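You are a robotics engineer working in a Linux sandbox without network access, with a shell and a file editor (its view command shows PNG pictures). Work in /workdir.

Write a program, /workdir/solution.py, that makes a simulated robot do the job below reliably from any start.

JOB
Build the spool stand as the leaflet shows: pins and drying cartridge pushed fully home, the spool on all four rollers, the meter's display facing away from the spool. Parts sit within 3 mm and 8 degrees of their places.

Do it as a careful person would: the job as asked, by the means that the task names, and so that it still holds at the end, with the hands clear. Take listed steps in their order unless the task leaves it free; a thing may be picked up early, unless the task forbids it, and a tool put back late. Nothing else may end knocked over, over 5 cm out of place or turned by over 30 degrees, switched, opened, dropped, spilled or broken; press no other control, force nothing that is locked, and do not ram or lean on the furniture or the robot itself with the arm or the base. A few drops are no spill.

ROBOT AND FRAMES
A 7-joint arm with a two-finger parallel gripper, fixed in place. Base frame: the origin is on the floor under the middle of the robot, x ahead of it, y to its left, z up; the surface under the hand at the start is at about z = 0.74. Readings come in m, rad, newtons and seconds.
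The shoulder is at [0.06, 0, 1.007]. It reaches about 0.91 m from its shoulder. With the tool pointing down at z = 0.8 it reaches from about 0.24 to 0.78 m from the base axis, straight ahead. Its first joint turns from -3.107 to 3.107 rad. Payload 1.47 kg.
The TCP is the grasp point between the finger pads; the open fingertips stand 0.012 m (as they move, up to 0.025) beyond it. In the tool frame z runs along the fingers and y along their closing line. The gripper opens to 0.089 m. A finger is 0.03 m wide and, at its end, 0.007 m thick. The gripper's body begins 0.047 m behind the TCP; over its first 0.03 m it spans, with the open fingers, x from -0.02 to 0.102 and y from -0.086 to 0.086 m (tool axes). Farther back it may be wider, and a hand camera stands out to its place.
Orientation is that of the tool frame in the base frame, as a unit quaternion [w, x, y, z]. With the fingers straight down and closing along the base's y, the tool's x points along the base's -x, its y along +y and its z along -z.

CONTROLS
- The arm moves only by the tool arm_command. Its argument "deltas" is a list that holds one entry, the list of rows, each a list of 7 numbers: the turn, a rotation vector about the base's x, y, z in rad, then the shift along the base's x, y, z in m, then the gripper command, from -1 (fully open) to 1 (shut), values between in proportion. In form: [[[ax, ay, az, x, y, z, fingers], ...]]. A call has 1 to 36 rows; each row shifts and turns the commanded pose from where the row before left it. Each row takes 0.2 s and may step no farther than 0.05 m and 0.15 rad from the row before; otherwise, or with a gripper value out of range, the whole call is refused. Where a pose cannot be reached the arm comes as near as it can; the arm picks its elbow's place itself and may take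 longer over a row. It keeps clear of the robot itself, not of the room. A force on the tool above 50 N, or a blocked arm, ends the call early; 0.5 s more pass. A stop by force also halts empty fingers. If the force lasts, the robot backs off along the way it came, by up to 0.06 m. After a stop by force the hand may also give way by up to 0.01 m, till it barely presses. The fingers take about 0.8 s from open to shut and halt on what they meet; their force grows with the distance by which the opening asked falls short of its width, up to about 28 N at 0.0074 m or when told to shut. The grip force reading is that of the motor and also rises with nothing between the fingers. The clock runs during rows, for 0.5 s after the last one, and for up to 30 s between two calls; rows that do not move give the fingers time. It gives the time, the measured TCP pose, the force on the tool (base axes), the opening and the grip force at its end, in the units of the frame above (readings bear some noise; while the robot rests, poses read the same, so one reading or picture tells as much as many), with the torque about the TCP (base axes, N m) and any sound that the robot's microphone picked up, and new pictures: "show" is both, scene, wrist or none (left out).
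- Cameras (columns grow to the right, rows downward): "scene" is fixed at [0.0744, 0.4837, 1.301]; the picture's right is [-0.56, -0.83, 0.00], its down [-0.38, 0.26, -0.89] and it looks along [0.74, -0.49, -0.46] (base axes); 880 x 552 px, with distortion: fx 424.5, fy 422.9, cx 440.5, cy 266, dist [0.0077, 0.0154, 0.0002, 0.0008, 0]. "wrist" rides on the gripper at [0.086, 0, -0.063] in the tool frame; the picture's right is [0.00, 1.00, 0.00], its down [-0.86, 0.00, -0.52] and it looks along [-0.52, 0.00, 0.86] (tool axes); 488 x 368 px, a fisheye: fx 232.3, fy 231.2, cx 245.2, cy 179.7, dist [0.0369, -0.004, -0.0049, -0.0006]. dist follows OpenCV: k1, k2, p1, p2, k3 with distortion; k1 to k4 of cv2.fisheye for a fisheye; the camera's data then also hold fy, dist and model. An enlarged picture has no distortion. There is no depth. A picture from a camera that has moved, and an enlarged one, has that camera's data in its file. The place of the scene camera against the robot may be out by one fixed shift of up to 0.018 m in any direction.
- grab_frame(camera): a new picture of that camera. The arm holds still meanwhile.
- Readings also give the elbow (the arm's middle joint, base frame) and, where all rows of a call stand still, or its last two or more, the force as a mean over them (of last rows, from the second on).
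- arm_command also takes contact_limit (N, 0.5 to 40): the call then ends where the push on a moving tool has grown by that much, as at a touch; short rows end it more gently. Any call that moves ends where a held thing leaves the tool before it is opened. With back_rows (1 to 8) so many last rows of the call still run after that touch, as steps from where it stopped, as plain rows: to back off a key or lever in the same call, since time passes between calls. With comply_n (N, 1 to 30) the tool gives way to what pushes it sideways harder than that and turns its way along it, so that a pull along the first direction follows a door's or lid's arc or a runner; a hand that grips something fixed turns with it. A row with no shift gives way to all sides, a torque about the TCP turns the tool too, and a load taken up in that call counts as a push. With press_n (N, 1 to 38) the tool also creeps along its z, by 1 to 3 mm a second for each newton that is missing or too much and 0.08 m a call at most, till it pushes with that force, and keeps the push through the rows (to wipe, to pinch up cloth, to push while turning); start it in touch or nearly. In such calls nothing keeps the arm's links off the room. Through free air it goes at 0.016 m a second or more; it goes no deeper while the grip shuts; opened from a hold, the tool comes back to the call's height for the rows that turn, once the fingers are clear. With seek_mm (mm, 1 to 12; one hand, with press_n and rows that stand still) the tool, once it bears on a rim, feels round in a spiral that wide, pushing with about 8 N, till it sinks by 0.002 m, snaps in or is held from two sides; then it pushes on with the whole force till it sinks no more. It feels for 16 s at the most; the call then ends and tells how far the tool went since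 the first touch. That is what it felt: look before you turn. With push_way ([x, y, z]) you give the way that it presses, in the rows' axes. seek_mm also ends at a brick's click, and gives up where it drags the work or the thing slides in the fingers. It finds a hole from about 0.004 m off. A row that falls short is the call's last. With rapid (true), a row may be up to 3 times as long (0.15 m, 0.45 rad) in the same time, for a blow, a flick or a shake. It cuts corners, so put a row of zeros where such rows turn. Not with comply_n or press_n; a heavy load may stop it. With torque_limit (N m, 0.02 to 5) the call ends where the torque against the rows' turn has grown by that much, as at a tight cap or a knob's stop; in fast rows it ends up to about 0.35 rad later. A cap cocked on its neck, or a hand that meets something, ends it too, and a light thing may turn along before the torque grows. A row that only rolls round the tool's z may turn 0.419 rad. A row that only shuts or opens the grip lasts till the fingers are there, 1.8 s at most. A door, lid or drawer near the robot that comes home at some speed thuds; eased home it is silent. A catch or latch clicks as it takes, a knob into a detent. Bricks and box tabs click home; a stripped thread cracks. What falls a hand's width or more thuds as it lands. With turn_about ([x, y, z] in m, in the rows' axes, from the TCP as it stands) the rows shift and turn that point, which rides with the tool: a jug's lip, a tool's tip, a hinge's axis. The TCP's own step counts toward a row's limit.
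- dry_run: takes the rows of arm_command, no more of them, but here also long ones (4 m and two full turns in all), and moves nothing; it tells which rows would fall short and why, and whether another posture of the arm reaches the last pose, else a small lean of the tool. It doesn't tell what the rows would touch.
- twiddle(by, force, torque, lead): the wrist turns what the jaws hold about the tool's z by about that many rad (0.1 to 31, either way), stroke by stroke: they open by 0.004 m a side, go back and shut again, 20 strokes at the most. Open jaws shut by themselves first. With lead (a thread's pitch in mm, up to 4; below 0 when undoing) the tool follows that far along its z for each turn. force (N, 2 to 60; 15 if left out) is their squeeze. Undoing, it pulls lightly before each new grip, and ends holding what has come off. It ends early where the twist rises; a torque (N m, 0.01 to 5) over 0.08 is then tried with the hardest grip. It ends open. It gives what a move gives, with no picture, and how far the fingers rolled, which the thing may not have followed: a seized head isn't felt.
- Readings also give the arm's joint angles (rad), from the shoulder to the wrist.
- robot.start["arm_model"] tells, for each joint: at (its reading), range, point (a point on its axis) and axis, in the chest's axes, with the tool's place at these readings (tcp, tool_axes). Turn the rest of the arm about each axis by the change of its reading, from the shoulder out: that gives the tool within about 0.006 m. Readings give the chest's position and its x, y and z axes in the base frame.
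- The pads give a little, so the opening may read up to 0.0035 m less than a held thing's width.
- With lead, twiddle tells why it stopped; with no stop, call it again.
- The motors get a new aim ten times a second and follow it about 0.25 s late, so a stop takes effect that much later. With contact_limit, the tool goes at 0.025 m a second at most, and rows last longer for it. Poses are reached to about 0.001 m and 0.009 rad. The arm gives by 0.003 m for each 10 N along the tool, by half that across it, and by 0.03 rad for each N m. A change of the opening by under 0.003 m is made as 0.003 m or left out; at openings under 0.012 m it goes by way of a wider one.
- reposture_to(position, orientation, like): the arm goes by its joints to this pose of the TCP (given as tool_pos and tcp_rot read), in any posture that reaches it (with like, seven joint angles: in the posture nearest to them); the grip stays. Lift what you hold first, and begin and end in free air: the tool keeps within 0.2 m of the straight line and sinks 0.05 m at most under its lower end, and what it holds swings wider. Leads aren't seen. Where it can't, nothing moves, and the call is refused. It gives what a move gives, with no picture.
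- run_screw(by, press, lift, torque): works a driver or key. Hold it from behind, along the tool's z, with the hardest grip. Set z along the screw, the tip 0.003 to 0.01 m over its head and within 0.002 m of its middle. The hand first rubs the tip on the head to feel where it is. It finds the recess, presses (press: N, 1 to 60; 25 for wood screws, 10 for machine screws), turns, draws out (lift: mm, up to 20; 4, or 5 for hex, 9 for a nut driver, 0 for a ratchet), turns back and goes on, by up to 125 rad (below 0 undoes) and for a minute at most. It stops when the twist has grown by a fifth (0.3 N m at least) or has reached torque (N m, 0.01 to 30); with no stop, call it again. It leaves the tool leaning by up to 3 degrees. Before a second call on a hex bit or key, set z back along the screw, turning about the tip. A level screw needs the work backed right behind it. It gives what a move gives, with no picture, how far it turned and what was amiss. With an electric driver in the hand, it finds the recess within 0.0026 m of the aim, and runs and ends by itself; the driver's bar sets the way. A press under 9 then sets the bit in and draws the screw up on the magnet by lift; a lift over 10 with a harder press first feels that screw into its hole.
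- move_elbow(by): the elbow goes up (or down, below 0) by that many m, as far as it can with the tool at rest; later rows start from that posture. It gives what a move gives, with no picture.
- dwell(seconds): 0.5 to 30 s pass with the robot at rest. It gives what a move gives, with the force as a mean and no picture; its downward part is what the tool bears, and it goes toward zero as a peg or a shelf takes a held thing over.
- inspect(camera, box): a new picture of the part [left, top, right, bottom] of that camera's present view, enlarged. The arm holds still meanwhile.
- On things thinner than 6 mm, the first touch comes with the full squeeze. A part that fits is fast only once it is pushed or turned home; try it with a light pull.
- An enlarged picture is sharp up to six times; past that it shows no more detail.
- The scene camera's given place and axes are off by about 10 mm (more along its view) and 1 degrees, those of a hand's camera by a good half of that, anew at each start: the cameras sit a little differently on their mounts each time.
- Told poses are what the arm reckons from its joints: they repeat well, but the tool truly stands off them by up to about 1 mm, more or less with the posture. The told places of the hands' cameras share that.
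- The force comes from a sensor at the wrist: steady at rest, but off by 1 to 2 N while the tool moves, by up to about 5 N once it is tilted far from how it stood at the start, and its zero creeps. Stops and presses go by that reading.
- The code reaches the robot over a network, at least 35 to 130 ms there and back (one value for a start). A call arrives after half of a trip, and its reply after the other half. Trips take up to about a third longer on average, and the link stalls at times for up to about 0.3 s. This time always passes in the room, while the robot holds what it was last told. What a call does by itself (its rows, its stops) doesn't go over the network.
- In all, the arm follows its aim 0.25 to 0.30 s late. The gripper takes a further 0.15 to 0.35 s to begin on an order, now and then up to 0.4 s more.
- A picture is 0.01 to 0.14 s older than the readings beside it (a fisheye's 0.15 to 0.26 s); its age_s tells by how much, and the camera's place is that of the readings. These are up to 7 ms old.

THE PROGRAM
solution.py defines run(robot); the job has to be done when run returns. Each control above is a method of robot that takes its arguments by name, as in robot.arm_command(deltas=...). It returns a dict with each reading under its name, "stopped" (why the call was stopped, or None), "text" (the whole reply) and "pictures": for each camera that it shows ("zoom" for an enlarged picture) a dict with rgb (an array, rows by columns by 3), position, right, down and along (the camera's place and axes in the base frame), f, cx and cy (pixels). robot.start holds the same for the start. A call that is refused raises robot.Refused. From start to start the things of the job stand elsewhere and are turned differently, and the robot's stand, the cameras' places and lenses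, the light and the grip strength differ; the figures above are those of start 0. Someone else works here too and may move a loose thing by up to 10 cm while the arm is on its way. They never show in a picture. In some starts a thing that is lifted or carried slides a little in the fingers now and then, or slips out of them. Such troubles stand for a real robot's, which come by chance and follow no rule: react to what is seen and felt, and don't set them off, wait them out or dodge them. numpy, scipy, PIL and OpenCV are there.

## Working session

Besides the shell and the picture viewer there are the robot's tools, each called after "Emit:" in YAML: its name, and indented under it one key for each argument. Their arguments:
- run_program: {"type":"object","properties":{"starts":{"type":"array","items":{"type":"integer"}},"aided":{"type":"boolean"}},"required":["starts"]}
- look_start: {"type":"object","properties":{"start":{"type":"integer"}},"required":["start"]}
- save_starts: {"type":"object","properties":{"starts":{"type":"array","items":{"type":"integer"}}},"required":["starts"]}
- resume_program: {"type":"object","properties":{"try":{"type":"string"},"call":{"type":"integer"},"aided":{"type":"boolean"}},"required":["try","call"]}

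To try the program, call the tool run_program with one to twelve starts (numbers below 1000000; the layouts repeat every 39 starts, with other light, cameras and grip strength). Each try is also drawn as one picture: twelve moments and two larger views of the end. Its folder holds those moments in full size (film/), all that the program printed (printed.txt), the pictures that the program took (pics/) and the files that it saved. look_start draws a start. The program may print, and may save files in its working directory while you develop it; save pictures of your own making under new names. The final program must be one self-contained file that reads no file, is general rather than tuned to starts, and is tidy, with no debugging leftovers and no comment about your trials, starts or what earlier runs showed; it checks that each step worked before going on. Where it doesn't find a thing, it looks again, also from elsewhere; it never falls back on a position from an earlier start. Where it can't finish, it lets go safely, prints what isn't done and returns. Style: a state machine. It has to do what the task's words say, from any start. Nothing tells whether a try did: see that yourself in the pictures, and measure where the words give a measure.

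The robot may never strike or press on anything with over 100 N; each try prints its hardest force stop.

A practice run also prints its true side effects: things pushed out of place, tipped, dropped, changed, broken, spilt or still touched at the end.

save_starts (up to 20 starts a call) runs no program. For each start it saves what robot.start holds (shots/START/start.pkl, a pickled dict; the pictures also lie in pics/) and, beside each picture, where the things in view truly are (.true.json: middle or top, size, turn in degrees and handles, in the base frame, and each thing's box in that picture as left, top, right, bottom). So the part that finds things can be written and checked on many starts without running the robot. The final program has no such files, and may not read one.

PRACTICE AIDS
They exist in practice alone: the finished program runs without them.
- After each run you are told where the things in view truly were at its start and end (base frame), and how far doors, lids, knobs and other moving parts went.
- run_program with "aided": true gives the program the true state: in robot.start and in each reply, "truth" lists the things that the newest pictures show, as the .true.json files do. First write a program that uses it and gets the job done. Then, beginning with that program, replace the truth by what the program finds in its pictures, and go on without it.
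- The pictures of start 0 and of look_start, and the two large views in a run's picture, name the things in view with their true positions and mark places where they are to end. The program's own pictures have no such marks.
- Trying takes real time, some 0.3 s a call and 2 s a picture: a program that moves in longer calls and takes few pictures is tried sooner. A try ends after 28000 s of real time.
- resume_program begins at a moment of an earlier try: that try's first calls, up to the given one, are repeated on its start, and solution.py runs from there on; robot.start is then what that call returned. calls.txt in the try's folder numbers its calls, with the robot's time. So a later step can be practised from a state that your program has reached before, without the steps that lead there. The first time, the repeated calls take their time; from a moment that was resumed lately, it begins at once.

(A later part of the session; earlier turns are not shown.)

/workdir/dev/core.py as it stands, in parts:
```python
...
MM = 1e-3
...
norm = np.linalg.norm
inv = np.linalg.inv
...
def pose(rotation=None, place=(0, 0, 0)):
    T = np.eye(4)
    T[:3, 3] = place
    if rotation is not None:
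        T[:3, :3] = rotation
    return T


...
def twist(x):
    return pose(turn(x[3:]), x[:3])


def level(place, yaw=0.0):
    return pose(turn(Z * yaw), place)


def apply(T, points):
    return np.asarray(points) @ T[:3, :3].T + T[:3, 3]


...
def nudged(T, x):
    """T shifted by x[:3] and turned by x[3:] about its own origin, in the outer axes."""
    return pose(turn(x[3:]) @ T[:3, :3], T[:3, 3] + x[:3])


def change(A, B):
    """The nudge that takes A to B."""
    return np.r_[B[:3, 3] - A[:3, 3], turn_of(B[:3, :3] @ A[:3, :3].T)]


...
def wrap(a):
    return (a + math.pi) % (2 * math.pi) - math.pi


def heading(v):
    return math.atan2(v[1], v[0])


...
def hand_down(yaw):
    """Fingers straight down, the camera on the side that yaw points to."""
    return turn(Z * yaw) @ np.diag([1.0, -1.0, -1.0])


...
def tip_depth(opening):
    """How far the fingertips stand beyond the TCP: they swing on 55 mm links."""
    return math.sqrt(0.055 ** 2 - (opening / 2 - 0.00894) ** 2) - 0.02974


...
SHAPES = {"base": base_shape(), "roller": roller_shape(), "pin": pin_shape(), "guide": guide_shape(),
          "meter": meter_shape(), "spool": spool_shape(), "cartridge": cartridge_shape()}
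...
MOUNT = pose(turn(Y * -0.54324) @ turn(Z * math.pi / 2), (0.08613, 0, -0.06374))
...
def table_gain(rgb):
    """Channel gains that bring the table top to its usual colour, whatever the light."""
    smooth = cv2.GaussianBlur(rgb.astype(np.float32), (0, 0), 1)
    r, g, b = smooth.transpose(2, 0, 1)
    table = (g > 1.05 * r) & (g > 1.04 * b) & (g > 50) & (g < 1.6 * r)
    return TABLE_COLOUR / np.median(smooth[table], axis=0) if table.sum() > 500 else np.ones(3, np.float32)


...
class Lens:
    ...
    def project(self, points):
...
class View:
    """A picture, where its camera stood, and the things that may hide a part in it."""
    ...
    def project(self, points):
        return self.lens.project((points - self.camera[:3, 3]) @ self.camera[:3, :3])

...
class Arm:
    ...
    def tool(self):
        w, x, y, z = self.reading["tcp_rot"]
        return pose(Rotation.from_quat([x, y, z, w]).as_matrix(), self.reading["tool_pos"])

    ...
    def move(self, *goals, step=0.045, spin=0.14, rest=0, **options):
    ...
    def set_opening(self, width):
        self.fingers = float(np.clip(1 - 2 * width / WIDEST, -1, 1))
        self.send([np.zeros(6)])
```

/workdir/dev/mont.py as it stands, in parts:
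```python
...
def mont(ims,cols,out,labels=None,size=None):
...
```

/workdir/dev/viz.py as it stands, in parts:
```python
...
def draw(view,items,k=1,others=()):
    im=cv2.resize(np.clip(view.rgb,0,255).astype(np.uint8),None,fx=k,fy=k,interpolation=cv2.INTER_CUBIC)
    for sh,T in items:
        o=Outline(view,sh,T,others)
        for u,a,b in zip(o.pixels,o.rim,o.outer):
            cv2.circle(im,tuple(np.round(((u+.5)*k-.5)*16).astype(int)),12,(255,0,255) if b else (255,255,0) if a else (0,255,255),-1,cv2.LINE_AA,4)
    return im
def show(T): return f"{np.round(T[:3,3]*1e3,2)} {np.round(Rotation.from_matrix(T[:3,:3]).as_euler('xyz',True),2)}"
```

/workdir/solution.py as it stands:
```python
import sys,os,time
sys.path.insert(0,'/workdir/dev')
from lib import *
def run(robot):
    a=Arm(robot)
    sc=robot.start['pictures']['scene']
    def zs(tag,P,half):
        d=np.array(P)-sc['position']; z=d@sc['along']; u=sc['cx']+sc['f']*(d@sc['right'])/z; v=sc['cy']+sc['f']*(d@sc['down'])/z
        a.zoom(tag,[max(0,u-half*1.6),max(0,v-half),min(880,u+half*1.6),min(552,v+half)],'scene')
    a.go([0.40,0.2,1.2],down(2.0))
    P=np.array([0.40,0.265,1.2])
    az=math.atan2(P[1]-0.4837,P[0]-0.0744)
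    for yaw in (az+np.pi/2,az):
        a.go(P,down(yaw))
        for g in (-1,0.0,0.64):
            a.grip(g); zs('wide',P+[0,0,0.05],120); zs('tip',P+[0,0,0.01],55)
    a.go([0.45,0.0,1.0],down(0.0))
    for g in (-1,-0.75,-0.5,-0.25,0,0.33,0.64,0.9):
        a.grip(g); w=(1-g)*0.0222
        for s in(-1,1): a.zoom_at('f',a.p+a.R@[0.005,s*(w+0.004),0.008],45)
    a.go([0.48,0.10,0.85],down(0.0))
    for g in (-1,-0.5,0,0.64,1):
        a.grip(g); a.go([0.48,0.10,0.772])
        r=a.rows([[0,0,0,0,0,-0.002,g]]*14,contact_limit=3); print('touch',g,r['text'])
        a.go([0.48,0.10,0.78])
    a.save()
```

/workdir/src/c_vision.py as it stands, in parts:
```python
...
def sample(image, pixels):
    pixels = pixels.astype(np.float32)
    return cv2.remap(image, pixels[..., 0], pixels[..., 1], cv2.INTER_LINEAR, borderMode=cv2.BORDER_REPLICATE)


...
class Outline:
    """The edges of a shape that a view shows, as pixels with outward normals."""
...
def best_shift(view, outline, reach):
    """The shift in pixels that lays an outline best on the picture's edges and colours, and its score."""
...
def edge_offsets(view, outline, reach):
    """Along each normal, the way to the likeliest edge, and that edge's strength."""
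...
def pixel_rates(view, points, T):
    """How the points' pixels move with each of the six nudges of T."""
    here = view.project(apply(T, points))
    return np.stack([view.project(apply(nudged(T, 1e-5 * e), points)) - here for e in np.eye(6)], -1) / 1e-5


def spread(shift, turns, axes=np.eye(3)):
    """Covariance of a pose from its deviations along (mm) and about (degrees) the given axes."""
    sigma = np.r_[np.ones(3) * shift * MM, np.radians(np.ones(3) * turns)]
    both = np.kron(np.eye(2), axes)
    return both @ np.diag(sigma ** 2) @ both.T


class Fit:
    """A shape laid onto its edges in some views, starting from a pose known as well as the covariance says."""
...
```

```bash
cd /workdir; cat src/c_vision.py src/d_arm.py; cat build.py
```

```text
# ---------------------------------------------------------------- pictures

MOUNT = pose(turn(Y * -0.54324) @ turn(Z * math.pi / 2), (0.08613, 0, -0.06374))
TABLE_COLOUR = np.array([115, 140, 112], np.float32)
HUES = {BLUE: (207, 22, 0.30), ORANGE: (18, 10, 0.48), YELLOW: (44, 12, 0.42),
        GREEN: (118, 20, 0.38), RED: (-2, 10, 0.36)}


def ramp(x, middle, width):
    return np.clip((x - middle) / width + 0.5, 0, 1)


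def table_gain(rgb):
    """Channel gains that bring the table top to its usual colour, whatever the light."""
    smooth = cv2.GaussianBlur(rgb.astype(np.float32), (0, 0), 1)
    r, g, b = smooth.transpose(2, 0, 1)
    table = (g > 1.05 * r) & (g > 1.04 * b) & (g > 50) & (g < 1.6 * r)
    return TABLE_COLOUR / np.median(smooth[table], axis=0) if table.sum() > 500 else np.ones(3, np.float32)


def sample(image, pixels):
    pixels = pixels.astype(np.float32)
    return cv2.remap(image, pixels[..., 0], pixels[..., 1], cv2.INTER_LINEAR, borderMode=cv2.BORDER_REPLICATE)


class Lens:
    def __init__(self, picture):
        self.focal = np.array([picture["f"], picture.get("fy", picture["f"])])
        self.centre = np.array([picture["cx"], picture["cy"]])
        self.size = np.array(picture["rgb"].shape[1::-1])
        self.fisheye = picture.get("model") == "fisheye"
        self.dist = np.asarray(picture.get("dist", np.zeros(5)), float)

    def project(self, points):
        xy = points[..., :2] / np.maximum(points[..., 2:], 1e-3)
        r = np.maximum(norm(xy, axis=-1, keepdims=True), 1e-9)
        k = self.dist
        if self.fisheye:
            a = np.arctan(r)
            xy = xy / r * a * (1 + k[0] * a ** 2 + k[1] * a ** 4 + k[2] * a ** 6 + k[3] * a ** 8)
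        else:
            xy = xy * (1 + k[0] * r ** 2 + k[1] * r ** 4)
        return xy * self.focal + self.centre

    def ray(self, pixel):
        want = (np.asarray(pixel, float) - self.centre) / self.focal
        xy = want.copy()
        for _ in range(25):
            xy += want - (self.project(np.r_[xy, 1]) - self.centre) / self.focal
        return unit(np.r_[xy, 1])

    def shows(self, pixels, border=5):
        inside = ((pixels > border) & (pixels < self.size - border)).all(-1)
        if self.fisheye:
            inside &= norm((pixels - self.centre) / self.focal, axis=-1) < 1.05
        return inside


class View:
    """A picture, where its camera stood, and the things that may hide a part in it."""

    def __init__(self, picture, gain, mount_error=np.eye(4), opening=None):
        axes = Rotation.from_matrix(np.c_[picture["right"], picture["down"], picture["along"]]).as_matrix()
        self.told = pose(axes, picture["position"])
        self.camera = self.told @ mount_error
        self.tool = self.told @ inv(MOUNT)
        self.lens = Lens(picture)
        self.rgb = (picture["rgb"] * gain).astype(np.float32)
        self.soft = cv2.GaussianBlur(np.sqrt(self.rgb) * 16, (0, 0), 0.7)
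        self.hand = [] if opening is None else [(hand_shape(opening), self.tool)]
        self.maps = {}

    def project(self, points):
        return self.lens.project((points - self.camera[:3, 3]) @ self.camera[:3, :3])

    def on_level(self, pixel, z):
        ray = self.camera[:3, :3] @ self.lens.ray(pixel)
        return self.camera[:3, 3] + ray * (z - self.camera[2, 3]) / min(ray[2], -1e-3)

    def scale(self, point):
        """Pixels to the metre at a point."""
        across = self.camera[:3, :2].T * MM
        return norm(self.project(point + across) - self.project(point), axis=1).mean() / MM

    def tone(self, tone):
        """For each pixel, from 0 to 1, how well it has that colour."""
        if "hsv" not in self.maps:
            smooth = cv2.GaussianBlur(self.rgb, (0, 0), 0.7) / 255
            self.maps["hsv"] = cv2.cvtColor(smooth, cv2.COLOR_RGB2HSV).transpose(2, 0, 1)
        if tone not in self.maps:
            hue, saturation, value = self.maps["hsv"]
            if tone == BLACK:
                share = ramp(-value, -0.28, 0.1) * ramp(-saturation * value, -0.06, 0.03)
            elif tone == WHITE:
                share = ramp(-abs(hue - 55), -40, 16) * ramp(value, 0.53, 0.16)
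            else:
                middle, spread, least = HUES[tone]
                off = abs((hue - middle + 180) % 360 - 180)
                share = ramp(-off, -spread, 6) * ramp(saturation, least, 0.16) * ramp(saturation * value, 0.055, 0.03)
            self.maps[tone] = share.astype(np.float32)
        return self.maps[tone]

    def reduced(self, tone, cell):
        """A colour map, or with tone None the edges' doubled directions, in cells of that many pixels."""
        if (tone, cell) not in self.maps:
            full = self.soft if tone is None else self.tone(tone)
            small = cv2.resize(full, None, fx=1 / cell, fy=1 / cell, interpolation=cv2.INTER_AREA)
            if tone is None:
                gx, gy = (cv2.Sobel(small, cv2.CV_32F, *d) / 8 for d in ((1, 0), (0, 1)))
                energy = (gx * gx + gy * gy).sum(2)
                small = np.dstack([(gx * gx - gy * gy).sum(2), 2 * (gx * gy).sum(2)]) / (energy + 60)[..., None]
            self.maps[tone, cell] = small
        return self.maps[tone, cell]


def hand_shape(opening, known={}):
    key = round(opening, 3)
    if key not in known:
        known[key] = Shape([(BLACK, s) for s in hand_solids(key)], step=5)
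    return known[key]


# ---------------------------------------------------------------- fitting shapes to pictures

class Outline:
    """The edges of a shape that a view shows, as pixels with outward normals."""

    def __init__(self, view, shape, T, others=(), most=700):
        eye = apply(inv(T), view.camera[:3, 3])
        ray = eye - shape.points
        front0, front1 = (ray * shape.side0).sum(1) > 0, (ray * shape.side1).sum(1) > 0
        rim = front0 != front1
        i = np.flatnonzero(rim | (shape.sharp & front0 & front1))
        self.thinned = max(1.0, len(i) / (2 * most))
        i = i[np.arange(0, len(i), self.thinned).astype(int)]
        i = i[~shape.crosses(shape.points[i], eye)]
        whole = max(shape.length[i].sum(), 1e-9)
        i = i[view.lens.shows(view.project(apply(T, shape.points[i])))]
        for other, place in list(others) + view.hand:
            to_other = inv(place) @ T
            grow = -1e-4 if other is shape else 3e-4
            i = i[~other.crosses(apply(to_other, shape.points[i]), apply(to_other, eye), 0.01, grow)]
        self.seen = shape.length[i].sum() / whole
        self.points, self.rim, self.tone = shape.points[i], rim[i], shape.tone[i]
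        self.pixels = view.project(apply(T, self.points))
        along = view.project(apply(T, self.points + 1e-4 * shape.along[i])) - self.pixels
        stretch = np.maximum(norm(along, axis=1), 1e-9)
        self.weight = stretch / 1e-4 * shape.length[i] * self.thinned
        out = np.cross(shape.along[i], ray[i])
        out *= (np.sign((out * (shape.side0 + shape.side1)[i]).sum(1)) / np.maximum(norm(out, axis=1), 1e-12))[:, None]
        normal = along[:, ::-1] * [1, -1] / stretch[:, None]
        outward = view.project(apply(T, self.points + 1e-4 * out)) - self.pixels
        self.normals = normal * np.where((normal * outward).sum(1) < 0, -1, 1)[:, None]
        self.outer = self.rim & (self.tone != PLAIN)
        for tone in set(self.tone[self.outer]):
            j = np.flatnonzero(self.outer & (self.tone == tone))
            self.outer[j] = ~shape.crosses(self.points[j] + 8e-4 * out[j], eye, -2.0, tone=tone)

    def __len__(self):
        return len(self.points)


def best_shift(view, outline, reach):
    """The shift in pixels that lays an outline best on the picture's edges and colours, and its score."""
    cell = 1 if reach <= 14 else 2 ** math.ceil(math.log2(reach / 14))
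    steps = np.arange(-math.ceil(reach / cell), math.ceil(reach / cell) + 1)
    shifts = np.stack(np.meshgrid(steps, steps), -1).reshape(1, -1, 2)
    every = slice(None, None, 1 + len(outline) // 300)
    at = ((outline.pixels[every] + 0.5) / cell - 0.5)[:, None] + shifts
    normals, outer, tones = outline.normals[every], outline.outer[every], outline.tone[every]
    weight = outline.weight[every] * np.where(outline.rim[every], 1, 0.5)
    doubled = np.c_[normals[:, 0] ** 2 - normals[:, 1] ** 2, 2 * normals[:, 0] * normals[:, 1]]
    score = weight @ (sample(view.reduced(None, cell), at) * doubled[:, None]).sum(2) / weight.sum()
    for tone in set(tones[outer]):
        j = outer & (tones == tone)
        colour, aside = view.reduced(tone, cell), 1.5 * normals[j][:, None]
        score += weight[j] @ (sample(colour, at[j] - aside) - sample(colour, at[j] + aside)) / weight[outer].sum()
    k = np.argmax(score - 0.05 * (norm(shifts[0], axis=1) * cell / reach) ** 2)
    return shifts[0, k] * cell, score[k]


def edge_offsets(view, outline, reach):
    """Along each normal, the way to the likeliest edge, and that edge's strength."""
    steps = np.arange(-reach - 1, reach + 1.01, 0.5)
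    across = outline.normals[:, None] * steps[None, :, None]
    along = outline.normals[:, ::-1] * [1, -1]
    profile = sum(sample(view.soft, (outline.pixels + d * along)[:, None] + across) for d in (-1.5, 0, 1.5)) / 3
    slope = norm(profile[:, 2:] - profile[:, :-2], axis=2)
    before, middle, after, steps = slope[:, :-2], slope[:, 1:-1], slope[:, 2:], steps[2:-2]
    peak = (middle >= before) & (middle > after) & (middle > 1.5)
    liking = np.where(peak, np.sqrt(middle) * np.exp(-(steps / reach) ** 2), 0)
    rows, k = np.arange(len(outline)), liking.argmax(1)
    fine = 0.25 * ((before - after) / np.minimum(before - 2 * middle + after, -1e-6))[rows, k]
    found = liking[rows, k] > 0
    return np.where(found, steps[k] + fine, reach), np.where(found, middle[rows, k], 0)


def pixel_rates(view, points, T):
    """How the points' pixels move with each of the six nudges of T."""
    here = view.project(apply(T, points))
    return np.stack([view.project(apply(nudged(T, 1e-5 * e), points)) - here for e in np.eye(6)], -1) / 1e-5


def spread(shift, turns, axes=np.eye(3)):
    """Covariance of a pose from its deviations along (mm) and about (degrees) the given axes."""
    sigma = np.r_[np.ones(3) * shift * MM, np.radians(np.ones(3) * turns)]
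    both = np.kron(np.eye(2), axes)
    return both @ np.diag(sigma ** 2) @ both.T


class Fit:
    """A shape laid onto its edges in some views, starting from a pose known as well as the covariance says."""

    def __init__(self, views, shape, T, covariance, reach, others=(), rounds=5):
        self.views, self.shape, self.others = views, shape, others
        self.T, self.guess, self.prior = T, T, inv(covariance)
        self.information = np.zeros((6, 6))
        self.match = 0.0
        while reach > 0.6 * MM:
            self.slide(reach)
            reach = reach / 4 if reach > 5 * MM else 0
        self.polish([1.3, 1.0, 0.7, 0.5, 0.4, 0.4, 0.4][:rounds])

    def outlines(self, most=700):
        both = [(view, Outline(view, self.shape, self.T, self.others, most)) for view in self.views]
        return [(view, outline) for view, outline in both if len(outline) > 8]

    def step(self, matrix, vector):
        self.T = nudged(self.T, np.linalg.solve(matrix + self.prior, vector + self.prior @ change(self.T, self.guess)))

    def slide(self, reach):
        matrix, vector = np.zeros((6, 6)), np.zeros(6)
        for view, outline in self.outlines(300):
            middle = outline.points.mean(0)
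            shift, self.match = best_shift(view, outline, max(3.0, reach * view.scale(apply(self.T, middle))))
            rates = pixel_rates(view, middle, self.T) * [1, 1, 1, 0, 0, 0]
            matrix += 4 * rates.T @ rates
            vector += 4 * rates.T @ (shift + rates @ change(self.guess, self.T)) - 4 * rates.T @ rates @ change(self.guess, self.T)
        self.step(matrix, vector)

    def polish(self, reaches):
        for reach in reaches:
            matrix, vector = np.zeros((6, 6)), np.zeros(6)
            for view, outline in self.outlines():
                reach_px = max(1.5, round(2 * reach * MM * view.scale(apply(self.T, self.shape.middle))) / 2)
                offset, strength = edge_offsets(view, outline, reach_px)
                rates = (pixel_rates(view, outline.points, self.T) * outline.normals[:, :, None]).sum(1)
                weight = outline.weight * np.minimum(strength / 8, 1) * np.where(outline.rim, 0.2, 0.1)
                left = offset
                for _ in range(3):
                    robust = weight / (1 + (left / (0.4 * reach_px)) ** 2) ** 2
                    part, pull = rates.T @ (rates * robust[:, None]), rates.T @ (robust * offset)
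                    trial = np.linalg.solve(part + self.prior, pull + self.prior @ change(self.T, self.guess))
                    left = offset - rates @ trial
                matrix += part
                vector += pull
            self.information = matrix
            self.step(matrix, vector)
        self.judge()

    def judge(self):
        """Shares of the rim that lie on an edge (sharp) and have the right colour inside (colour)."""
        sharp, colour, rim, outer, self.seen = 0.0, 0.0, 1e-9, 1e-9, 0.0
        for view, outline in self.outlines():
            scale = view.scale(apply(self.T, self.shape.middle))
            close = max(0.9, 0.3 * MM * scale)
            offset, strength = edge_offsets(view, outline, round(4 * close) / 2)
            weight = outline.weight * np.where(outline.rim, 1, 0.3)
            sharp += weight @ ((abs(offset) < close) * np.minimum(strength / 5, 1))
            rim += weight.sum()
            for tone in set(outline.tone[outline.outer]):
                j = outline.outer & (outline.tone == tone)
                inside = outline.pixels[j] - outline.normals[j] * max(1.5, 0.7 * MM * scale)
                colour += outline.weight[j] @ sample(view.tone(tone), inside[:, None])[:, 0]
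                outer += outline.weight[j].sum()
            self.seen = max(self.seen, outline.seen)
        self.sharp, self.colour = sharp / rim, colour / outer
        self.score = self.sharp + 0.5 * self.colour


# ---------------------------------------------------------------- the arm

SHOULDER = np.array([0.06, 0, 1.007])
WIDEST = 0.0888


class Arm:
    """Moves the tool through poses and keeps track of the pose that it was last sent to."""

    def __init__(self, robot):
        self.robot = robot
        self.reading = robot.start
        self.aim = self.tool
        self.fingers = -1.0
        self.heard = ""

    @property
    def tool(self):
        w, x, y, z = self.reading["tcp_rot"]
        return pose(Rotation.from_quat([x, y, z, w]).as_matrix(), self.reading["tool_pos"])

    @property
    def opening(self):
        return self.reading["opening"]

    @property
    def force(self):
        return np.array(self.reading["force"])

    def send(self, steps, **options):
        """Runs rows of (shift, turn); tells whether all of them ran."""
        for first in range(0, len(steps), 36):
            batch = steps[first:first + 36]
            rows = [[float(v) for v in (*s[3:], *s[:3], self.fingers)] for s in batch]
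            path = [self.aim]
            for s in batch:
                path.append(nudged(path[-1], s))
            self.reading = self.robot.arm_command(deltas=[rows], **options)
            self.heard += self.reading["text"]
            if self.reading["stopped"]:
                self.aim = self.nearest(path)
                return False
            self.aim = path[-1]
        return True

    def nearest(self, path):
        tool = self.tool
        between = [nudged(a, change(a, b) * t) for a, b in zip(path, path[1:]) for t in np.linspace(0, 1, 11)]
        return min(between, key=lambda T: norm(change(T, tool) * [1, 1, 1, 0.1, 0.1, 0.1]))

    def move(self, *goals, step=0.045, spin=0.14, rest=0, **options):
        steps, here = [], self.aim
        for goal in goals:
            way = change(here, goal)
            count = max(1, math.ceil(norm(way[:3]) / step), math.ceil(norm(way[3:]) / spin))
            steps += [way / count] * count
            here = goal
        return self.send(steps + [np.zeros(6)] * rest, **options)

    def shift(self, way, **options):
        return self.move(moved(self.aim, way), **options)

    def set_opening(self, width):
        self.fingers = float(np.clip(1 - 2 * width / WIDEST, -1, 1))
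        self.send([np.zeros(6)])


import glob,sys
src=''.join(open(f).read() for f in sorted(glob.glob('/workdir/src/*.py')))
open('/workdir/dev/core.py','w').write(src.rstrip()+'\n')
if 'final' in sys.argv: open('/workdir/solution.py','w').write(src.rstrip()+'\n')
```

```bash
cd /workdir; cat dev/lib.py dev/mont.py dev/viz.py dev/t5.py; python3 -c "
import pickle
s=pickle.load(open('shots/0/start.pkl','rb'))
print(s.keys()); print(s['arm_model']); print({k:v for k,v in s['pictures']['wrist'].items() if k!='rgb'})"; ls shots/0 shots/0/pics
```

```text
import numpy as np, pickle, math
from scipy.spatial.transform import Rotation as Rot
def Rq(q): return Rot.from_quat([q[1],q[2],q[3],q[0]]).as_matrix()
def Rz(a): return Rot.from_euler('z',a).as_matrix()
def down(yaw,tilt=0.0):
    c,s=math.cos(yaw),math.sin(yaw)
    return np.array([[c,s,0],[s,-c,0],[0,0,-1.]])@Rot.from_euler('y',tilt).as_matrix()
class Arm:
    def __init__(s,robot):
        s.robot=robot; s.r=robot.start; s.g=-1.; s.log=[]
    @property
    def p(s): return np.array(s.r['tool_pos'])
    @property
    def R(s): return Rq(s.r['tcp_rot'])
    def rows(s,rows,**k):
        s.r=s.robot.arm_command(deltas=[[list(map(float,r)) for r in rows]],**k); return s.r
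    def go(s,p,R=None,step=0.04,rstep=0.14,hold=1,**k):
        R=s.R if R is None else R
        d=np.array(p)-s.p; w=Rot.from_matrix(R@s.R.T).as_rotvec()
        n=int(max(1,math.ceil(np.linalg.norm(d)/step),math.ceil(np.linalg.norm(w)/rstep)))
        rows=[[*(w/n),*(d/n),s.g]]*n+[[0,0,0,0,0,0,s.g]]*hold
        for i in range(0,len(rows),36):
            s.rows(rows[i:i+36],**k)
            if s.r['stopped']: break
        print('go',np.round(p,4),'err',np.round((s.p-p)*1000,2),np.round(Rot.from_matrix(s.R@R.T).as_rotvec(),4),s.r['stopped'],s.r['force'],s.r['joint angles'],'t',s.r['time'])
        return s.r
    def grip(s,g,n=1):
        s.g=g; s.rows([[0,0,0,0,0,0,g]]*n); print('grip',g,s.r['opening'],s.r['grip_force'],s.r['force'],s.r['time'])
    def keep(s,tag,r,cam):
        p=dict(r['pictures'][cam]); p.update(tag=tag,tp=s.p,tR=s.R,opening=s.r['opening'],truth=r.get('truth'),q=s.r['joint angles']); s.log.append(p); return p
    def shot(s,tag,cam='wrist'): return s.keep(tag,s.robot.grab_frame(camera=cam),cam)
    def zoom(s,tag,box,cam='wrist'): return s.keep(tag,s.robot.inspect(camera=cam,box=[int(b) for b in box]),'zoom')
    def zoom_at(s,tag,P,half):
        q=s.R.T@(np.array(P)-s.p)-np.array([0.086,0,-0.063])
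        v=np.array([[0,1,0],[-0.8555,0,-0.5178],[-0.5178,0,0.8555]])@q
        th=math.atan2(math.hypot(v[0],v[1]),v[2]); td=th*(1+0.0369*th**2-0.004*th**4-0.0049*th**6)
        u=np.array([245.2,179.7])+232*td*v[:2]/max(1e-9,math.hypot(v[0],v[1]))
        return s.zoom(tag,[max(0,u[0]-half),max(0,u[1]-half*.75),min(488,u[0]+half),min(368,u[1]+half*.75)])
    def aim(s,P,yaw,dist,tilt=0.0):
        R=down(yaw,tilt); al=R@np.array([-0.5178,0,0.8555])
        return np.array(P)-al*dist-R@np.array([0.086,0,-0.063]),R
    def save(s,name='log.pkl'): pickle.dump(s.log,open(name,'wb'))
import sys,pickle,numpy as np,cv2
from PIL import Image
def mont(ims,cols,out,labels=None,size=None):
    ims=[np.ascontiguousarray(i).copy() for i in ims]
    if size: ims=[cv2.resize(i,None,fx=size/i.shape[1],fy=size/i.shape[1],interpolation=cv2.INTER_AREA if size<i.shape[1] else cv2.INTER_CUBIC) for i in ims]
    h=max(i.shape[0] for i in ims); w=max(i.shape[1] for i in ims)
    rows=(len(ims)+cols-1)//cols
    M=np.zeros((rows*h,cols*w,3),np.uint8)
    for k,i in enumerate(ims):
        if labels: cv2.putText(i,str(labels[k]),(3,14),0,0.5,(255,255,0),1)
        M[k//cols*h:k//cols*h+i.shape[0],k%cols*w:k%cols*w+i.shape[1]]=i
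    Image.fromarray(M).save(out)
if __name__=='__main__':
    L=pickle.load(open(sys.argv[1],'rb')); cols=int(sys.argv[2])
    idx=eval(sys.argv[3]) if len(sys.argv)>3 else range(len(L))
    size=int(sys.argv[4]) if len(sys.argv)>4 else None
    mont([L[i]['rgb'] for i in idx],cols,'/workdir/dev/a.png',[f"{i} {L[i].get('tag')}" for i in idx],size)
from core import *
from mont import mont
def draw(view,items,k=1,others=()):
    im=cv2.resize(np.clip(view.rgb,0,255).astype(np.uint8),None,fx=k,fy=k,interpolation=cv2.INTER_CUBIC)
    for sh,T in items:
        o=Outline(view,sh,T,others)
        for u,a,b in zip(o.pixels,o.rim,o.outer):
            cv2.circle(im,tuple(np.round(((u+.5)*k-.5)*16).astype(int)),12,(255,0,255) if b else (255,255,0) if a else (0,255,255),-1,cv2.LINE_AA,4)
    return im
def show(T): return f"{np.round(T[:3,3]*1e3,2)} {np.round(Rotation.from_matrix(T[:3,:3]).as_euler('xyz',True),2)}"
from viz import *
import pickle,time
L=pickle.load(open('/workdir/runs/008_start0/log.pkl','rb'))
_,_,cal,_=pickle.load(open('/workdir/dev/s3.pkl','rb'))
gain=table_gain(pickle.load(open('/workdir/shots/0/start.pkl','rb'))['pictures']['wrist']['rgb'])
r=np.radians; rng=np.random.default_rng(0); ims=[]
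for tag,k,T in[('roller','roller',level((.387,-.194,.764),r(92))),('pin','pin',level((.389,-.263,.764),r(92))),('cart','cartridge',level((.505,-.227,.776),r(73))),
   ('guide','guide',level((.441,-.385,.782),r(-79))),('meter','meter',level((.6,-.402,.756),r(-148))),('spool','spool',level((.6,.188,.828),r(-90)))]:
    for n,p in enumerate([p for p in L if p['tag']==tag]):
        v=View(p,gain,twist(cal),p['opening']); t=time.time()
        T0=nudged(T,np.r_[rng.normal(0,.004,2),0,0,0,rng.normal(0,.05)])
        f=Fit([v],SHAPES[k],T0,spread([10,10,.7],[.3,.3,6]),.012,rounds=6)
        print(tag,show(f.T),'%.2f %.2f %.2f seen %.2f  %.2fs'%(f.match,f.sharp,f.colour,f.seen,time.time()-t))
        if n in(0,2,3): ims.append(draw(v,[(SHAPES[k],f.T)]))
mont(ims,6,'a.png',size=330)
dict_keys(['stopped', 'text', 'time', 'tool_pos', 'tcp_rot', 'force', 'moment', 'opening', 'grip_force', 'joint angles', 'elbow', 'chest position', 'chest axes', 'pictures', 'arm_model'])
{'at': [1.47131, -0.67893, -1.19782, 2.10207, -0.63914, 1.37183, -2.62829], 'range': [[-3.05433, 3.05433], [-2.02458, 2.05949], [-3.05433, 3.05433], [-0.05236, 3.15905], [-3.05433, 3.05433], [-1.65806, 3.10669], [-3.05433, 3.05433]], 'point': [[0.06, 0.0, 0.0], [0.06, 0.0, 0.0], [0.0417, -0.1831, 0.228], [0.0919, -0.1731, 0.2401], [0.418, -0.043, 0.2336], [0.418, -0.043, 0.2336], [0.4843, -0.0058, 0.1366]], 'axis': [[0.0, 0.0, 1.0], [-0.9951, 0.0993, 0.0], [-0.0623, -0.6248, 0.7783], [-0.2906, 0.7574, 0.5847], [0.8548, 0.4801, -0.197], [-0.4897, 0.8719, -0.0002], [0.0006, 0.0002, -1.0]], 'slides': [False, False, False, False, False, False, False], 'tcp': [0.4844, -0.0057, -0.0132], 'tool_axes': [[-1.0, 0.0015, -0.0006], [0.0015, 1.0, 0.0002], [0.0006, 0.0002, -1.0]]}
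{'position': array([ 0.3981, -0.0062,  1.0576]), 'right': array([ 1.5e-03,  1.0e+00, -3.0e-04]), 'down': array([ 0.8555, -0.0012,  0.5178]), 'along': array([ 0.5178, -0.001 , -0.8555]), 'f': 232.3, 'cx': 245.2, 'cy': 179.7, 'fy': 231.2, 'dist': array([ 0.0369, -0.004 , -0.0049, -0.0006]), 'model': 'fisheye', 'age_s': 0.183}
shots/0:
pics
start.pkl

shots/0/pics:
000_scene.json
000_scene.png
000_scene.true.json
000_wrist.json
000_wrist.png
000_wrist.true.json
```

View /workdir/start0/pics/000_scene.png

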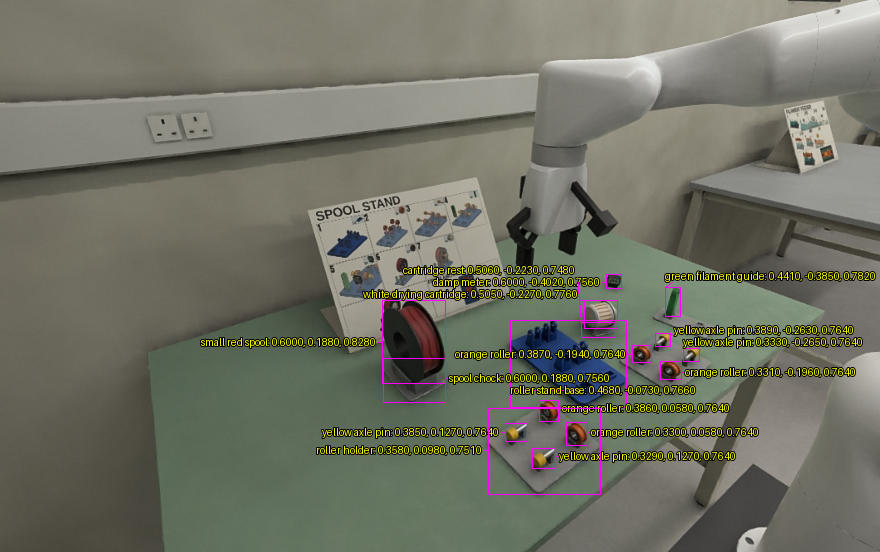

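View /workdir/start0/pics/000_wrist.png

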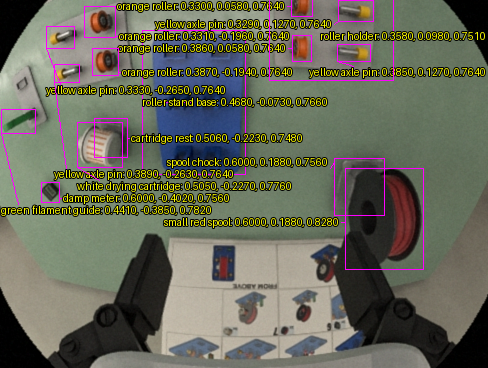

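```bash
cd /workdir; python3 -c "
import pickle,json
L=pickle.load(open('runs/008_start0/log.pkl','rb'))
print([(i,p['tag']) for i,p in enumerate(L)])
for t in json.load(open('shots/0/pics/000_scene.true.json')): print(t)
" | cut -c1-900; python3 dev/mont.py runs/008_start0/log.pkl 4 "[0,1,2,3,6,7,8,9]" 400
```

```text
[(0, 'roller'), (1, 'pin'), (2, 'holder'), (3, 'roller'), (4, 'pin'), (5, 'holder'), (6, 'roller'), (7, 'pin'), (8, 'holder'), (9, 'roller'), (10, 'pin'), (11, 'holder'), (12, 'roller'), (13, 'pin'), (14, 'holder'), (15, 'roller'), (16, 'pin'), (17, 'holder'), (18, 'roller'), (19, 'pin'), (20, 'holder'), (21, 'cart'), (22, 'cart'), (23, 'cart'), (24, 'cart'), (25, 'cart'), (26, 'guide'), (27, 'guide'), (28, 'guide'), (29, 'guide'), (30, 'guide'), (31, 'meter'), (32, 'meter'), (33, 'meter'), (34, 'meter'), (35, 'meter'), (36, 'spool'), (37, 'spool'), (38, 'spool'), (39, 'spool')]
time_s
things
```

View /workdir/dev/a.png

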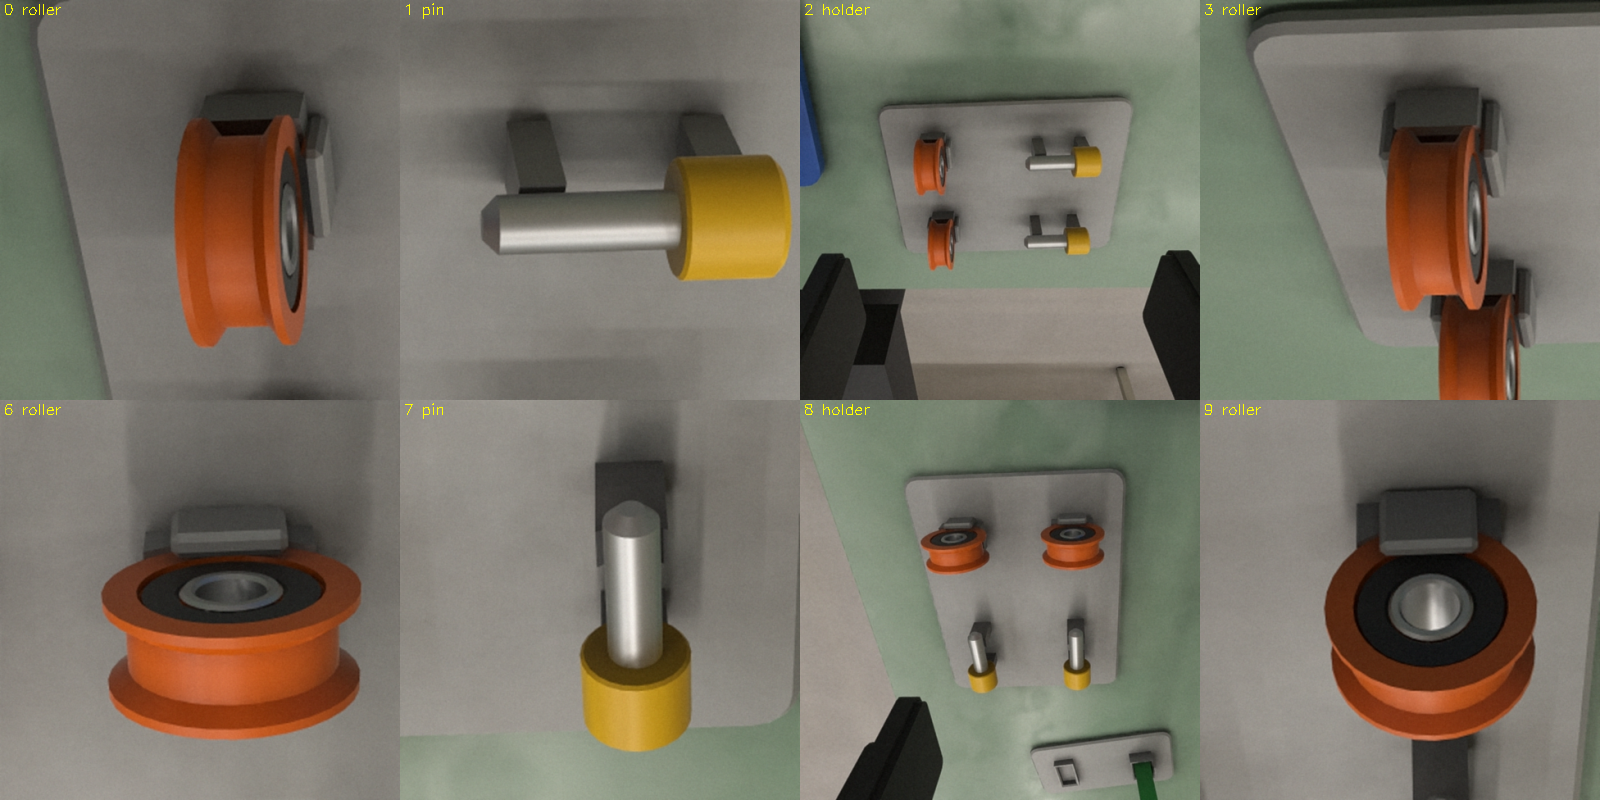

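```bash
cd /workdir; python3 - <<'E'
s=open('src/c_vision.py').read()
i=s.index('class Fit:')
s=s[:i]+'''class Fit:
    """A shape laid onto its edges in some views, starting from a pose known as well as the covariance says."""

    def __init__(self, views, shape, T, covariance, others=()):
        self.views, self.shape, self.others = views, shape, others
        self.T, self.guess, self.prior = T, T, inv(covariance)
        self.information = np.zeros((6, 6))
        self.match = self.sharp = self.colour = self.score = self.seen = 0.0

    def outlines(self, most=700):
        both = [(view, Outline(view, self.shape, self.T, self.others, most)) for view in self.views]
        return [(view, outline) for view, outline in both if len(outline) > 8]

    def step(self, matrix, vector):
        self.T = nudged(self.T, np.linalg.solve(matrix + self.prior, vector + self.prior @ change(self.T, self.guess)))

    def slide(self, reach):
        """Shifts the shape, without turning it, to the best place within reach."""
        while reach:
            matrix, vector, matches = np.zeros((6, 6)), np.zeros(6), []
            for view, outline in self.outlines(300):
                middle = outline.points.mean(0)
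                shift, match = best_shift(view, outline, max(3.0, reach * view.scale(apply(self.T, middle))))
                rates = pixel_rates(view, middle, self.T) * [1, 1, 1, 0, 0, 0]
                matrix += 4 * rates.T @ rates
                vector += 4 * rates.T @ shift
                matches.append(match * min(1.0, 2 * outline.seen))
            self.match = np.mean(matches) if matches else 0.0
            self.step(matrix, vector)
            reach = reach / 4 if reach > 8 * MM else 0
        return self

    def polish(self, reaches=(2.0, 1.4, 1.0, 0.7, 0.5, 0.4, 0.4)):
        """Draws the shape's edges onto those of the pictures, looking less far (mm) each round."""
        for reach in reaches:
            matrix, vector = np.zeros((6, 6)), np.zeros(6)
            for view, outline in self.outlines():
                reach_px = max(1.5, round(2 * reach * MM * view.scale(apply(self.T, self.shape.middle))) / 2)
                offset, strength = edge_offsets(view, outline, reach_px)
                rates = (pixel_rates(view, outline.points, self.T) * outline.normals[:, :, None]).sum(1)
                weight = outline.weight * np.minimum(strength / 8, 1) * np.where(outline.rim, 0.2, 0.1)
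                left = offset
                for width in (1.0, 0.6, 0.4):
                    robust = weight / (1 + (left / (width * reach_px)) ** 2) ** 2
                    part, pull = rates.T @ (rates * robust[:, None]), rates.T @ (robust * offset)
                    trial = np.linalg.solve(part + self.prior, pull + self.prior @ change(self.T, self.guess))
                    left = offset - rates @ trial
                matrix += part
                vector += pull
            self.information = matrix
            self.step(matrix, vector)
        return self.judge()

    def judge(self):
        """Shares of the rim that lie on an edge (sharp) and have the right colour inside (colour)."""
        sharp, colour, rim, outer, self.seen = 0.0, 0.0, 1e-9, 1e-9, 0.0
        for view, outline in self.outlines():
            scale = view.scale(apply(self.T, self.shape.middle))
            close = max(0.9, 0.3 * MM * scale)
            offset, strength = edge_offsets(view, outline, round(4 * close) / 2)
            weight = outline.weight * np.where(outline.rim, 1, 0.3)
            sharp += weight @ ((abs(offset) < close) * np.minimum(strength / 5, 1))
            rim += weight.sum()
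            for tone in set(outline.tone[outline.outer]):
                j = outline.outer & (outline.tone == tone)
                inside = outline.pixels[j] - outline.normals[j] * max(1.5, 0.7 * MM * scale)
                colour += outline.weight[j] @ sample(view.tone(tone), inside[:, None])[:, 0]
                outer += outline.weight[j].sum()
            self.seen = max(self.seen, outline.seen)
        self.sharp, self.colour = sharp / rim, colour / outer
        self.score = self.sharp + 0.5 * self.colour
        return self


def best_fit(views, shape, guesses, covariance, reach, others=(), keep=3):
    fits = sorted((Fit(views, shape, T, covariance, others).slide(reach) for T in guesses), key=lambda f: -f.match)
    return max((fit.polish() for fit in fits[:keep]), key=lambda fit: fit.score)


def fan(T, half, step, axis=Z):
    """T turned about an axis in steps (degrees) to both sides."""
    return [nudged(T, np.r_[0, 0, 0, axis * math.radians(a)]) for a in np.arange(-half, half + 1e-6, step)]


'''
open('src/c_vision.py','w').write(s)
s=open('dev/t5.py').read()
s=s.replace("f=Fit([v],SHAPES[k],T0,spread([10,10,.7],[.3,.3,6]),.012,rounds=6)","f=best_fit([v],SHAPES[k],fan(T0,8,4 if k!='spool' else 2),spread([10,10,.7],[.3,.3,6]),.012)")
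open('dev/t5.py','w').write(s)
E
python3 build.py; cd dev; python3 t5.py
```

```text
roller [ 387.18 -195.14  763.63] [-0.    0.12 91.93] 1.35 0.93 0.99 seen 1.00  0.15s
roller [ 386.83 -195.33  763.68] [2.000e-02 1.000e-01 9.193e+01] 0.86 0.95 0.94 seen 1.00  0.17s
roller [ 386.94 -194.96  763.41] [5.00e-02 1.70e-01 9.19e+01] 1.50 0.91 0.85 seen 1.00  0.14s
roller [ 386.93 -195.53  763.6 ] [1.00e-02 1.20e-01 9.19e+01] 1.34 0.88 0.85 seen 1.00  0.16s
roller [ 386.81 -195.16  763.42] [-0.000e+00 -2.000e-02  9.192e+01] 1.12 0.88 0.85 seen 1.00  0.17s
roller [ 386.54 -194.67  763.48] [ 0.   -0.22 91.79] 1.42 0.85 0.85 seen 1.00  0.14s
roller [ 387.03 -195.41  763.91] [-0.000e+00  1.000e-02  9.187e+01] 1.68 0.96 1.00 seen 1.00  0.14s
pin [ 389.3  -264.13  763.57] [1.000e-02 9.000e-02 9.202e+01] 1.30 0.99 0.89 seen 1.00  0.11s
pin [ 388.36 -264.1   763.55] [0.00e+00 9.00e-02 9.19e+01] 1.43 0.81 0.87 seen 1.00  0.13s
pin [ 389.22 -264.16  763.46] [2.00e-02 2.80e-01 9.19e+01] 1.21 0.98 0.95 seen 1.00  0.16s
pin [ 389.32 -264.77  763.57] [ 0.    0.13 91.89] 1.39 0.94 0.98 seen 1.00  0.13s
pin [ 389.12 -264.14  763.42] [-3.00e-02 -7.00e-02  9.19e+01] 1.37 0.97 1.00 seen 1.00  0.10s
pin [ 388.74 -263.05  763.18] [ 0.   -0.11 91.93] 1.58 0.98 1.00 seen 1.00  0.15s
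pin [ 389.25 -264.38  763.8 ] [-3.000e-02 -3.000e-02  9.193e+01] 1.62 0.98 0.91 seen 1.00  0.10s
cart [ 504.98 -229.26  775.93] [-2.000e-02  1.000e-02  7.312e+01] 0.77 0.88 0.83 seen 1.00  0.13s
cart [ 504.64 -228.13  775.68] [ 0.00e+00 -4.00e-02  7.32e+01] 0.73 0.89 0.76 seen 1.00  0.16s
cart [ 504.93 -228.79  775.57] [-3.000e-02  6.000e-02  7.316e+01] 1.06 0.89 0.51 seen 1.00  0.12s
cart [ 504.23 -228.39  775.74] [1.00e-02 5.00e-02 7.32e+01] 0.66 0.87 0.49 seen 1.00  0.12s
cart [ 508.63 -218.01  775.96] [-0.   -0.   77.05] 0.50 0.38 0.22 seen 1.00  0.12s
guide [ 441.18 -386.6   780.83] [ -0.24  -0.13 -79.04] 1.10 0.71 0.81 seen 1.00  0.11s
guide [ 440.56 -386.78  781.09] [  0.52  -0.11 -78.73] 1.28 0.83 0.83 seen 1.00  0.11s
guide [ 440.86 -386.54  781.38] [ 1.70e-01 -2.00e-02 -7.89e+01] 0.96 0.71 0.66 seen 1.00  0.17s
guide [ 442.19 -387.05  781.25] [-0.000e+00 -2.000e-02 -7.874e+01] 1.41 0.81 0.73 seen 1.00  0.08s
guide [ 440.41 -386.38  781.46] [-1.200e+00 -4.000e-02 -7.875e+01] 1.42 0.84 0.81 seen 1.00  0.11s
meter [ 602.3  -401.97  754.65] [   0.91    0.38 -148.91] 1.02 0.88 0.99 seen 1.00  0.13s
meter [ 600.72 -402.09  754.73] [  -0.18    0.52 -148.18] 1.18 0.94 1.00 seen 1.00  0.14s
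meter [ 600.7  -403.74  756.34] [-3.0000e-02  3.0000e-02 -1.4803e+02] 1.80 0.97 0.99 seen 1.00  0.10s
meter [ 599.4  -404.06  755.37] [ 9.0000e-02 -5.6000e-01 -1.4788e+02] 1.04 0.95 0.74 seen 1.00  0.11s
meter [ 601.58 -404.34  756.11] [ 1.3200e+00  1.0000e-01 -1.4795e+02] 1.43 0.91 0.94 seen 1.00  0.15s
spool [599.95 188.45 826.94] [ -0.    -0.12 -88.2 ] 0.92 0.84 0.81 seen 1.00  0.15s
spool [600.12 187.88 826.38] [-0.000e+00 -8.000e-02 -8.817e+01] 0.73 0.81 0.88 seen 1.00  0.18s
spool [600.08 186.92 827.65] [ 1.000e-02 -5.000e-02 -8.806e+01] 0.84 0.80 0.69 seen 1.00  0.17s
spool [600.84 187.94 827.13] [-0.000e+00 -7.000e-02 -8.813e+01] 0.79 0.81 0.72 seen 1.00  0.18s
```

```bash
cd /workdir; cat > dev/ex.py <<'E'
from core import *
import pickle
from viz import draw, show
np.set_printoptions(suppress=True,precision=3,linewidth=150)
CAL=pickle.load(open('/workdir/dev/s3.pkl','rb'))[2]
GAIN=table_gain(pickle.load(open('/workdir/shots/0/start.pkl','rb'))['pictures']['wrist']['rgb'])
LENS=Lens(pickle.load(open('/workdir/shots/0/start.pkl','rb'))['pictures']['wrist'])
r_=math.radians
class Ex(Arm):
    def __init__(s,robot):
        super().__init__(robot); s.log=[]; s.err=twist(CAL); s.ims=[]
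    def send(s,steps,**k):
        ok=super().send(steps,**k); R=s.reading
        e=change(s.aim,s.tool)
        snd=[l for l in R['text'].split('\n') if 'sound' in l.lower() or 'click' in l.lower() or 'heard' in l.lower()]
        print('  t%.1f'%R['time'],'p',np.round(s.tool[:3,3]*1e3,1),'e',np.round(e*1e3,1),'F',R['force'],'M',R['moment'],'w',R['opening'],R['grip_force'],R['stopped'] or '',*snd)
        return ok
    def zoom(s,tag,P,radius):
        cam=s.tool@MOUNT@s.err; q=apply(inv(cam),P); u=LENS.project(q); h=max(22,232*radius/norm(q))
        b=[int(max(0,u[0]-h)),int(max(0,u[1]-h)),int(min(488,u[0]+h)),int(min(368,u[1]+h))]
        p=dict(s.robot.inspect(camera='wrist',box=b)['pictures']['zoom'])
        return s.keep(tag,p)
    def frame(s,tag): return s.keep(tag,dict(s.robot.grab_frame(camera='wrist')['pictures']['wrist']))
    def keep(s,tag,p):
        p.update(tag=tag,opening=s.opening); s.log.append(p); return View(p,GAIN,s.err,s.opening)
    def scene(s,tag,P,radius):
        p=s.robot.grab_frame(camera='scene')['pictures']['scene']; v=View(p,1.); u=v.project(np.array(P)); h=radius*v.scale(np.array(P))
        p=dict(s.robot.inspect(camera='scene',box=[int(max(0,u[0]-h)),int(max(0,u[1]-h)),int(min(880,u[0]+h)),int(min(552,u[1]+h))])['pictures']['zoom'])
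        p.update(tag=tag); s.log.append(p); s.ims.append((tag,p['rgb']))
    def fit(s,tag,kind,T,cov,reach=.008,sweep=0,others=(),radius=None,view=None,at=None):
        sh=SHAPES[kind]
        v=view or s.zoom(tag,apply(T,sh.middle) if at is None else at,radius or sh.radius*1.3+reach)
        f=best_fit([v],sh,fan(T,sweep,3) if sweep else [T],cov,reach,others)
        print(tag,show(f.T),'d',np.round(change(T,f.T)*1e3,1),'%.2f %.2f %.2f seen %.2f'%(f.match,f.sharp,f.colour,f.seen))
        s.ims.append((tag,draw(v,[(sh,f.T)],1,others))); f.view=v
        return f
    def settle(s,goal,n=2):
        s.move(goal,rest=1)
        for _ in range(n):
            e=change(s.tool,goal)
            if norm(e[:3])<2e-4 and norm(e[3:])<3e-3: break
            s.move(nudged(s.aim,e),rest=1)
    def repost(s,T,like):
        q=Rotation.from_matrix(T[:3,:3]).as_quat()
        s.reading=s.robot.reposture_to(position=list(map(float,T[:3,3])),orientation=[float(q[3]),*map(float,q[:3])],like=like); s.aim=s.tool
    def save(s):
        pickle.dump(s.log,open('log.pkl','wb')); pickle.dump(s.ims,open('ims.pkl','wb'))
E
cat > dev/ims.py <<'E'
import sys,pickle,glob
sys.path.insert(0,'/workdir/dev')
from mont import mont
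d=sorted(glob.glob('/workdir/runs/*'))[-1] if sys.argv[1]=='-' else glob.glob('/workdir/runs/%s*'%sys.argv[1])[0]
L=pickle.load(open(d+'/ims.pkl','rb')); cols=int(sys.argv[2])
idx=eval(sys.argv[3]) if len(sys.argv)>3 and sys.argv[3]!='-' else range(len(L))
print(d,len(L),[(i,L[i][0]) for i in range(len(L))] if len(L)<40 else '')
mont([L[i][1] for i in idx],cols,'/workdir/dev/a.png',[f"{i} {L[i][0]}" for i in idx],int(sys.argv[4]) if len(sys.argv)>4 else 330)
E
cat > solution.py <<'E'
import sys; sys.path.insert(0,'/workdir/dev')
from ex import *
def run(robot):
    a=Ex(robot)
    try: go(a)
    finally: a.save()
def go(a):
    B=level((0.468,-0.0736,0.74),r_(-93.14))
    a.repost(pose(hand_down(0),(0.45,-0.05,1.0)),[0,0,0,2,0,1.2,0])
    R=[(0.387,-0.195),(0.331,-0.197),(0.386,0.058),(0.330,0.058)]
    slots=[(1,-15),(1,65),(-1,-15),(-1,65)]
    for (x,y),(sx,fy) in zip(R,slots):
        T=level((x,y,.764),r_(92 if y<0 else -91))
        yaw=r_(-88 if y<0 else 89)
        a.move(pose(hand_down(yaw),(x,y,.87)))
        a.set_opening(.045)
        a.move(pose(hand_down(yaw),(x,y,.764+.05)),rest=1)
        T=a.fit('roller','roller',T,spread([5,5,.5],[.2,.2,4]),sweep=3).T
        ax=T[:3,0]; yw=heading(ax); yw=yw if abs(wrap(yw-yaw))<1.5 else yw+math.pi
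        G=pose(hand_down(yw),T[:3,3]+Z*(tip_depth(.03)-.008))
        a.move(G,step=.02,rest=1)
        a.set_opening(0); a.move(a.aim,rest=1)
        inhand=inv(a.tool)@T
        a.shift(Z*.04,step=.015,rest=1)
        a.shift(Z*.05,rest=1)
        f=a.fit('held','roller',a.tool@inhand,spread([2,2,2],[2,2,2]),.004)
        inhand=inv(f.view.tool)@f.T; print('inhand',show(inhand))
        goal=B@pose(None,np.array([sx*20.5,fy,43.5])*MM)
        yw=heading(B[:3,0]*sx)
        def tool_for(goal,up): 
            Rr=hand_down(yw); return pose(Rr,goal[:3,3]+Z*up-Rr@inhand[:3,3])
        a.move(tool_for(goal,.08)); a.move(tool_for(goal,.03),rest=1)
        f=a.fit('base','base',B,spread([3,3,.5],[.1,.1,1]),.004,others=[(SHAPES['roller'],a.tool@inhand)],radius=.05,at=goal[:3,3]); B=f.T
        f=a.fit('held','roller',a.tool@inhand,spread([1,1,1],[1,1,1]),.002,view=f.view)
        inhand=inv(f.view.tool)@f.T; print('inhand',show(inhand))
        goal=B@pose(None,np.array([sx*20.5,fy,43.5])*MM)
        a.settle(tool_for(goal,.026))
        a.shift(-Z*.028,contact_limit=4,step=.005)
        print('to goal',(apply(a.tool@inhand,[0,0,0])-goal[:3,3])*1e3)
        a.set_opening(.042)
        a.shift(Z*.035,rest=1)
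        f=a.fit('placed','roller',goal,spread([1,1,1],[1,1,1]),.003,others=[(SHAPES['base'],B)])
        a.shift(Z*.05)
E
echo
```

```text
(no output)
```

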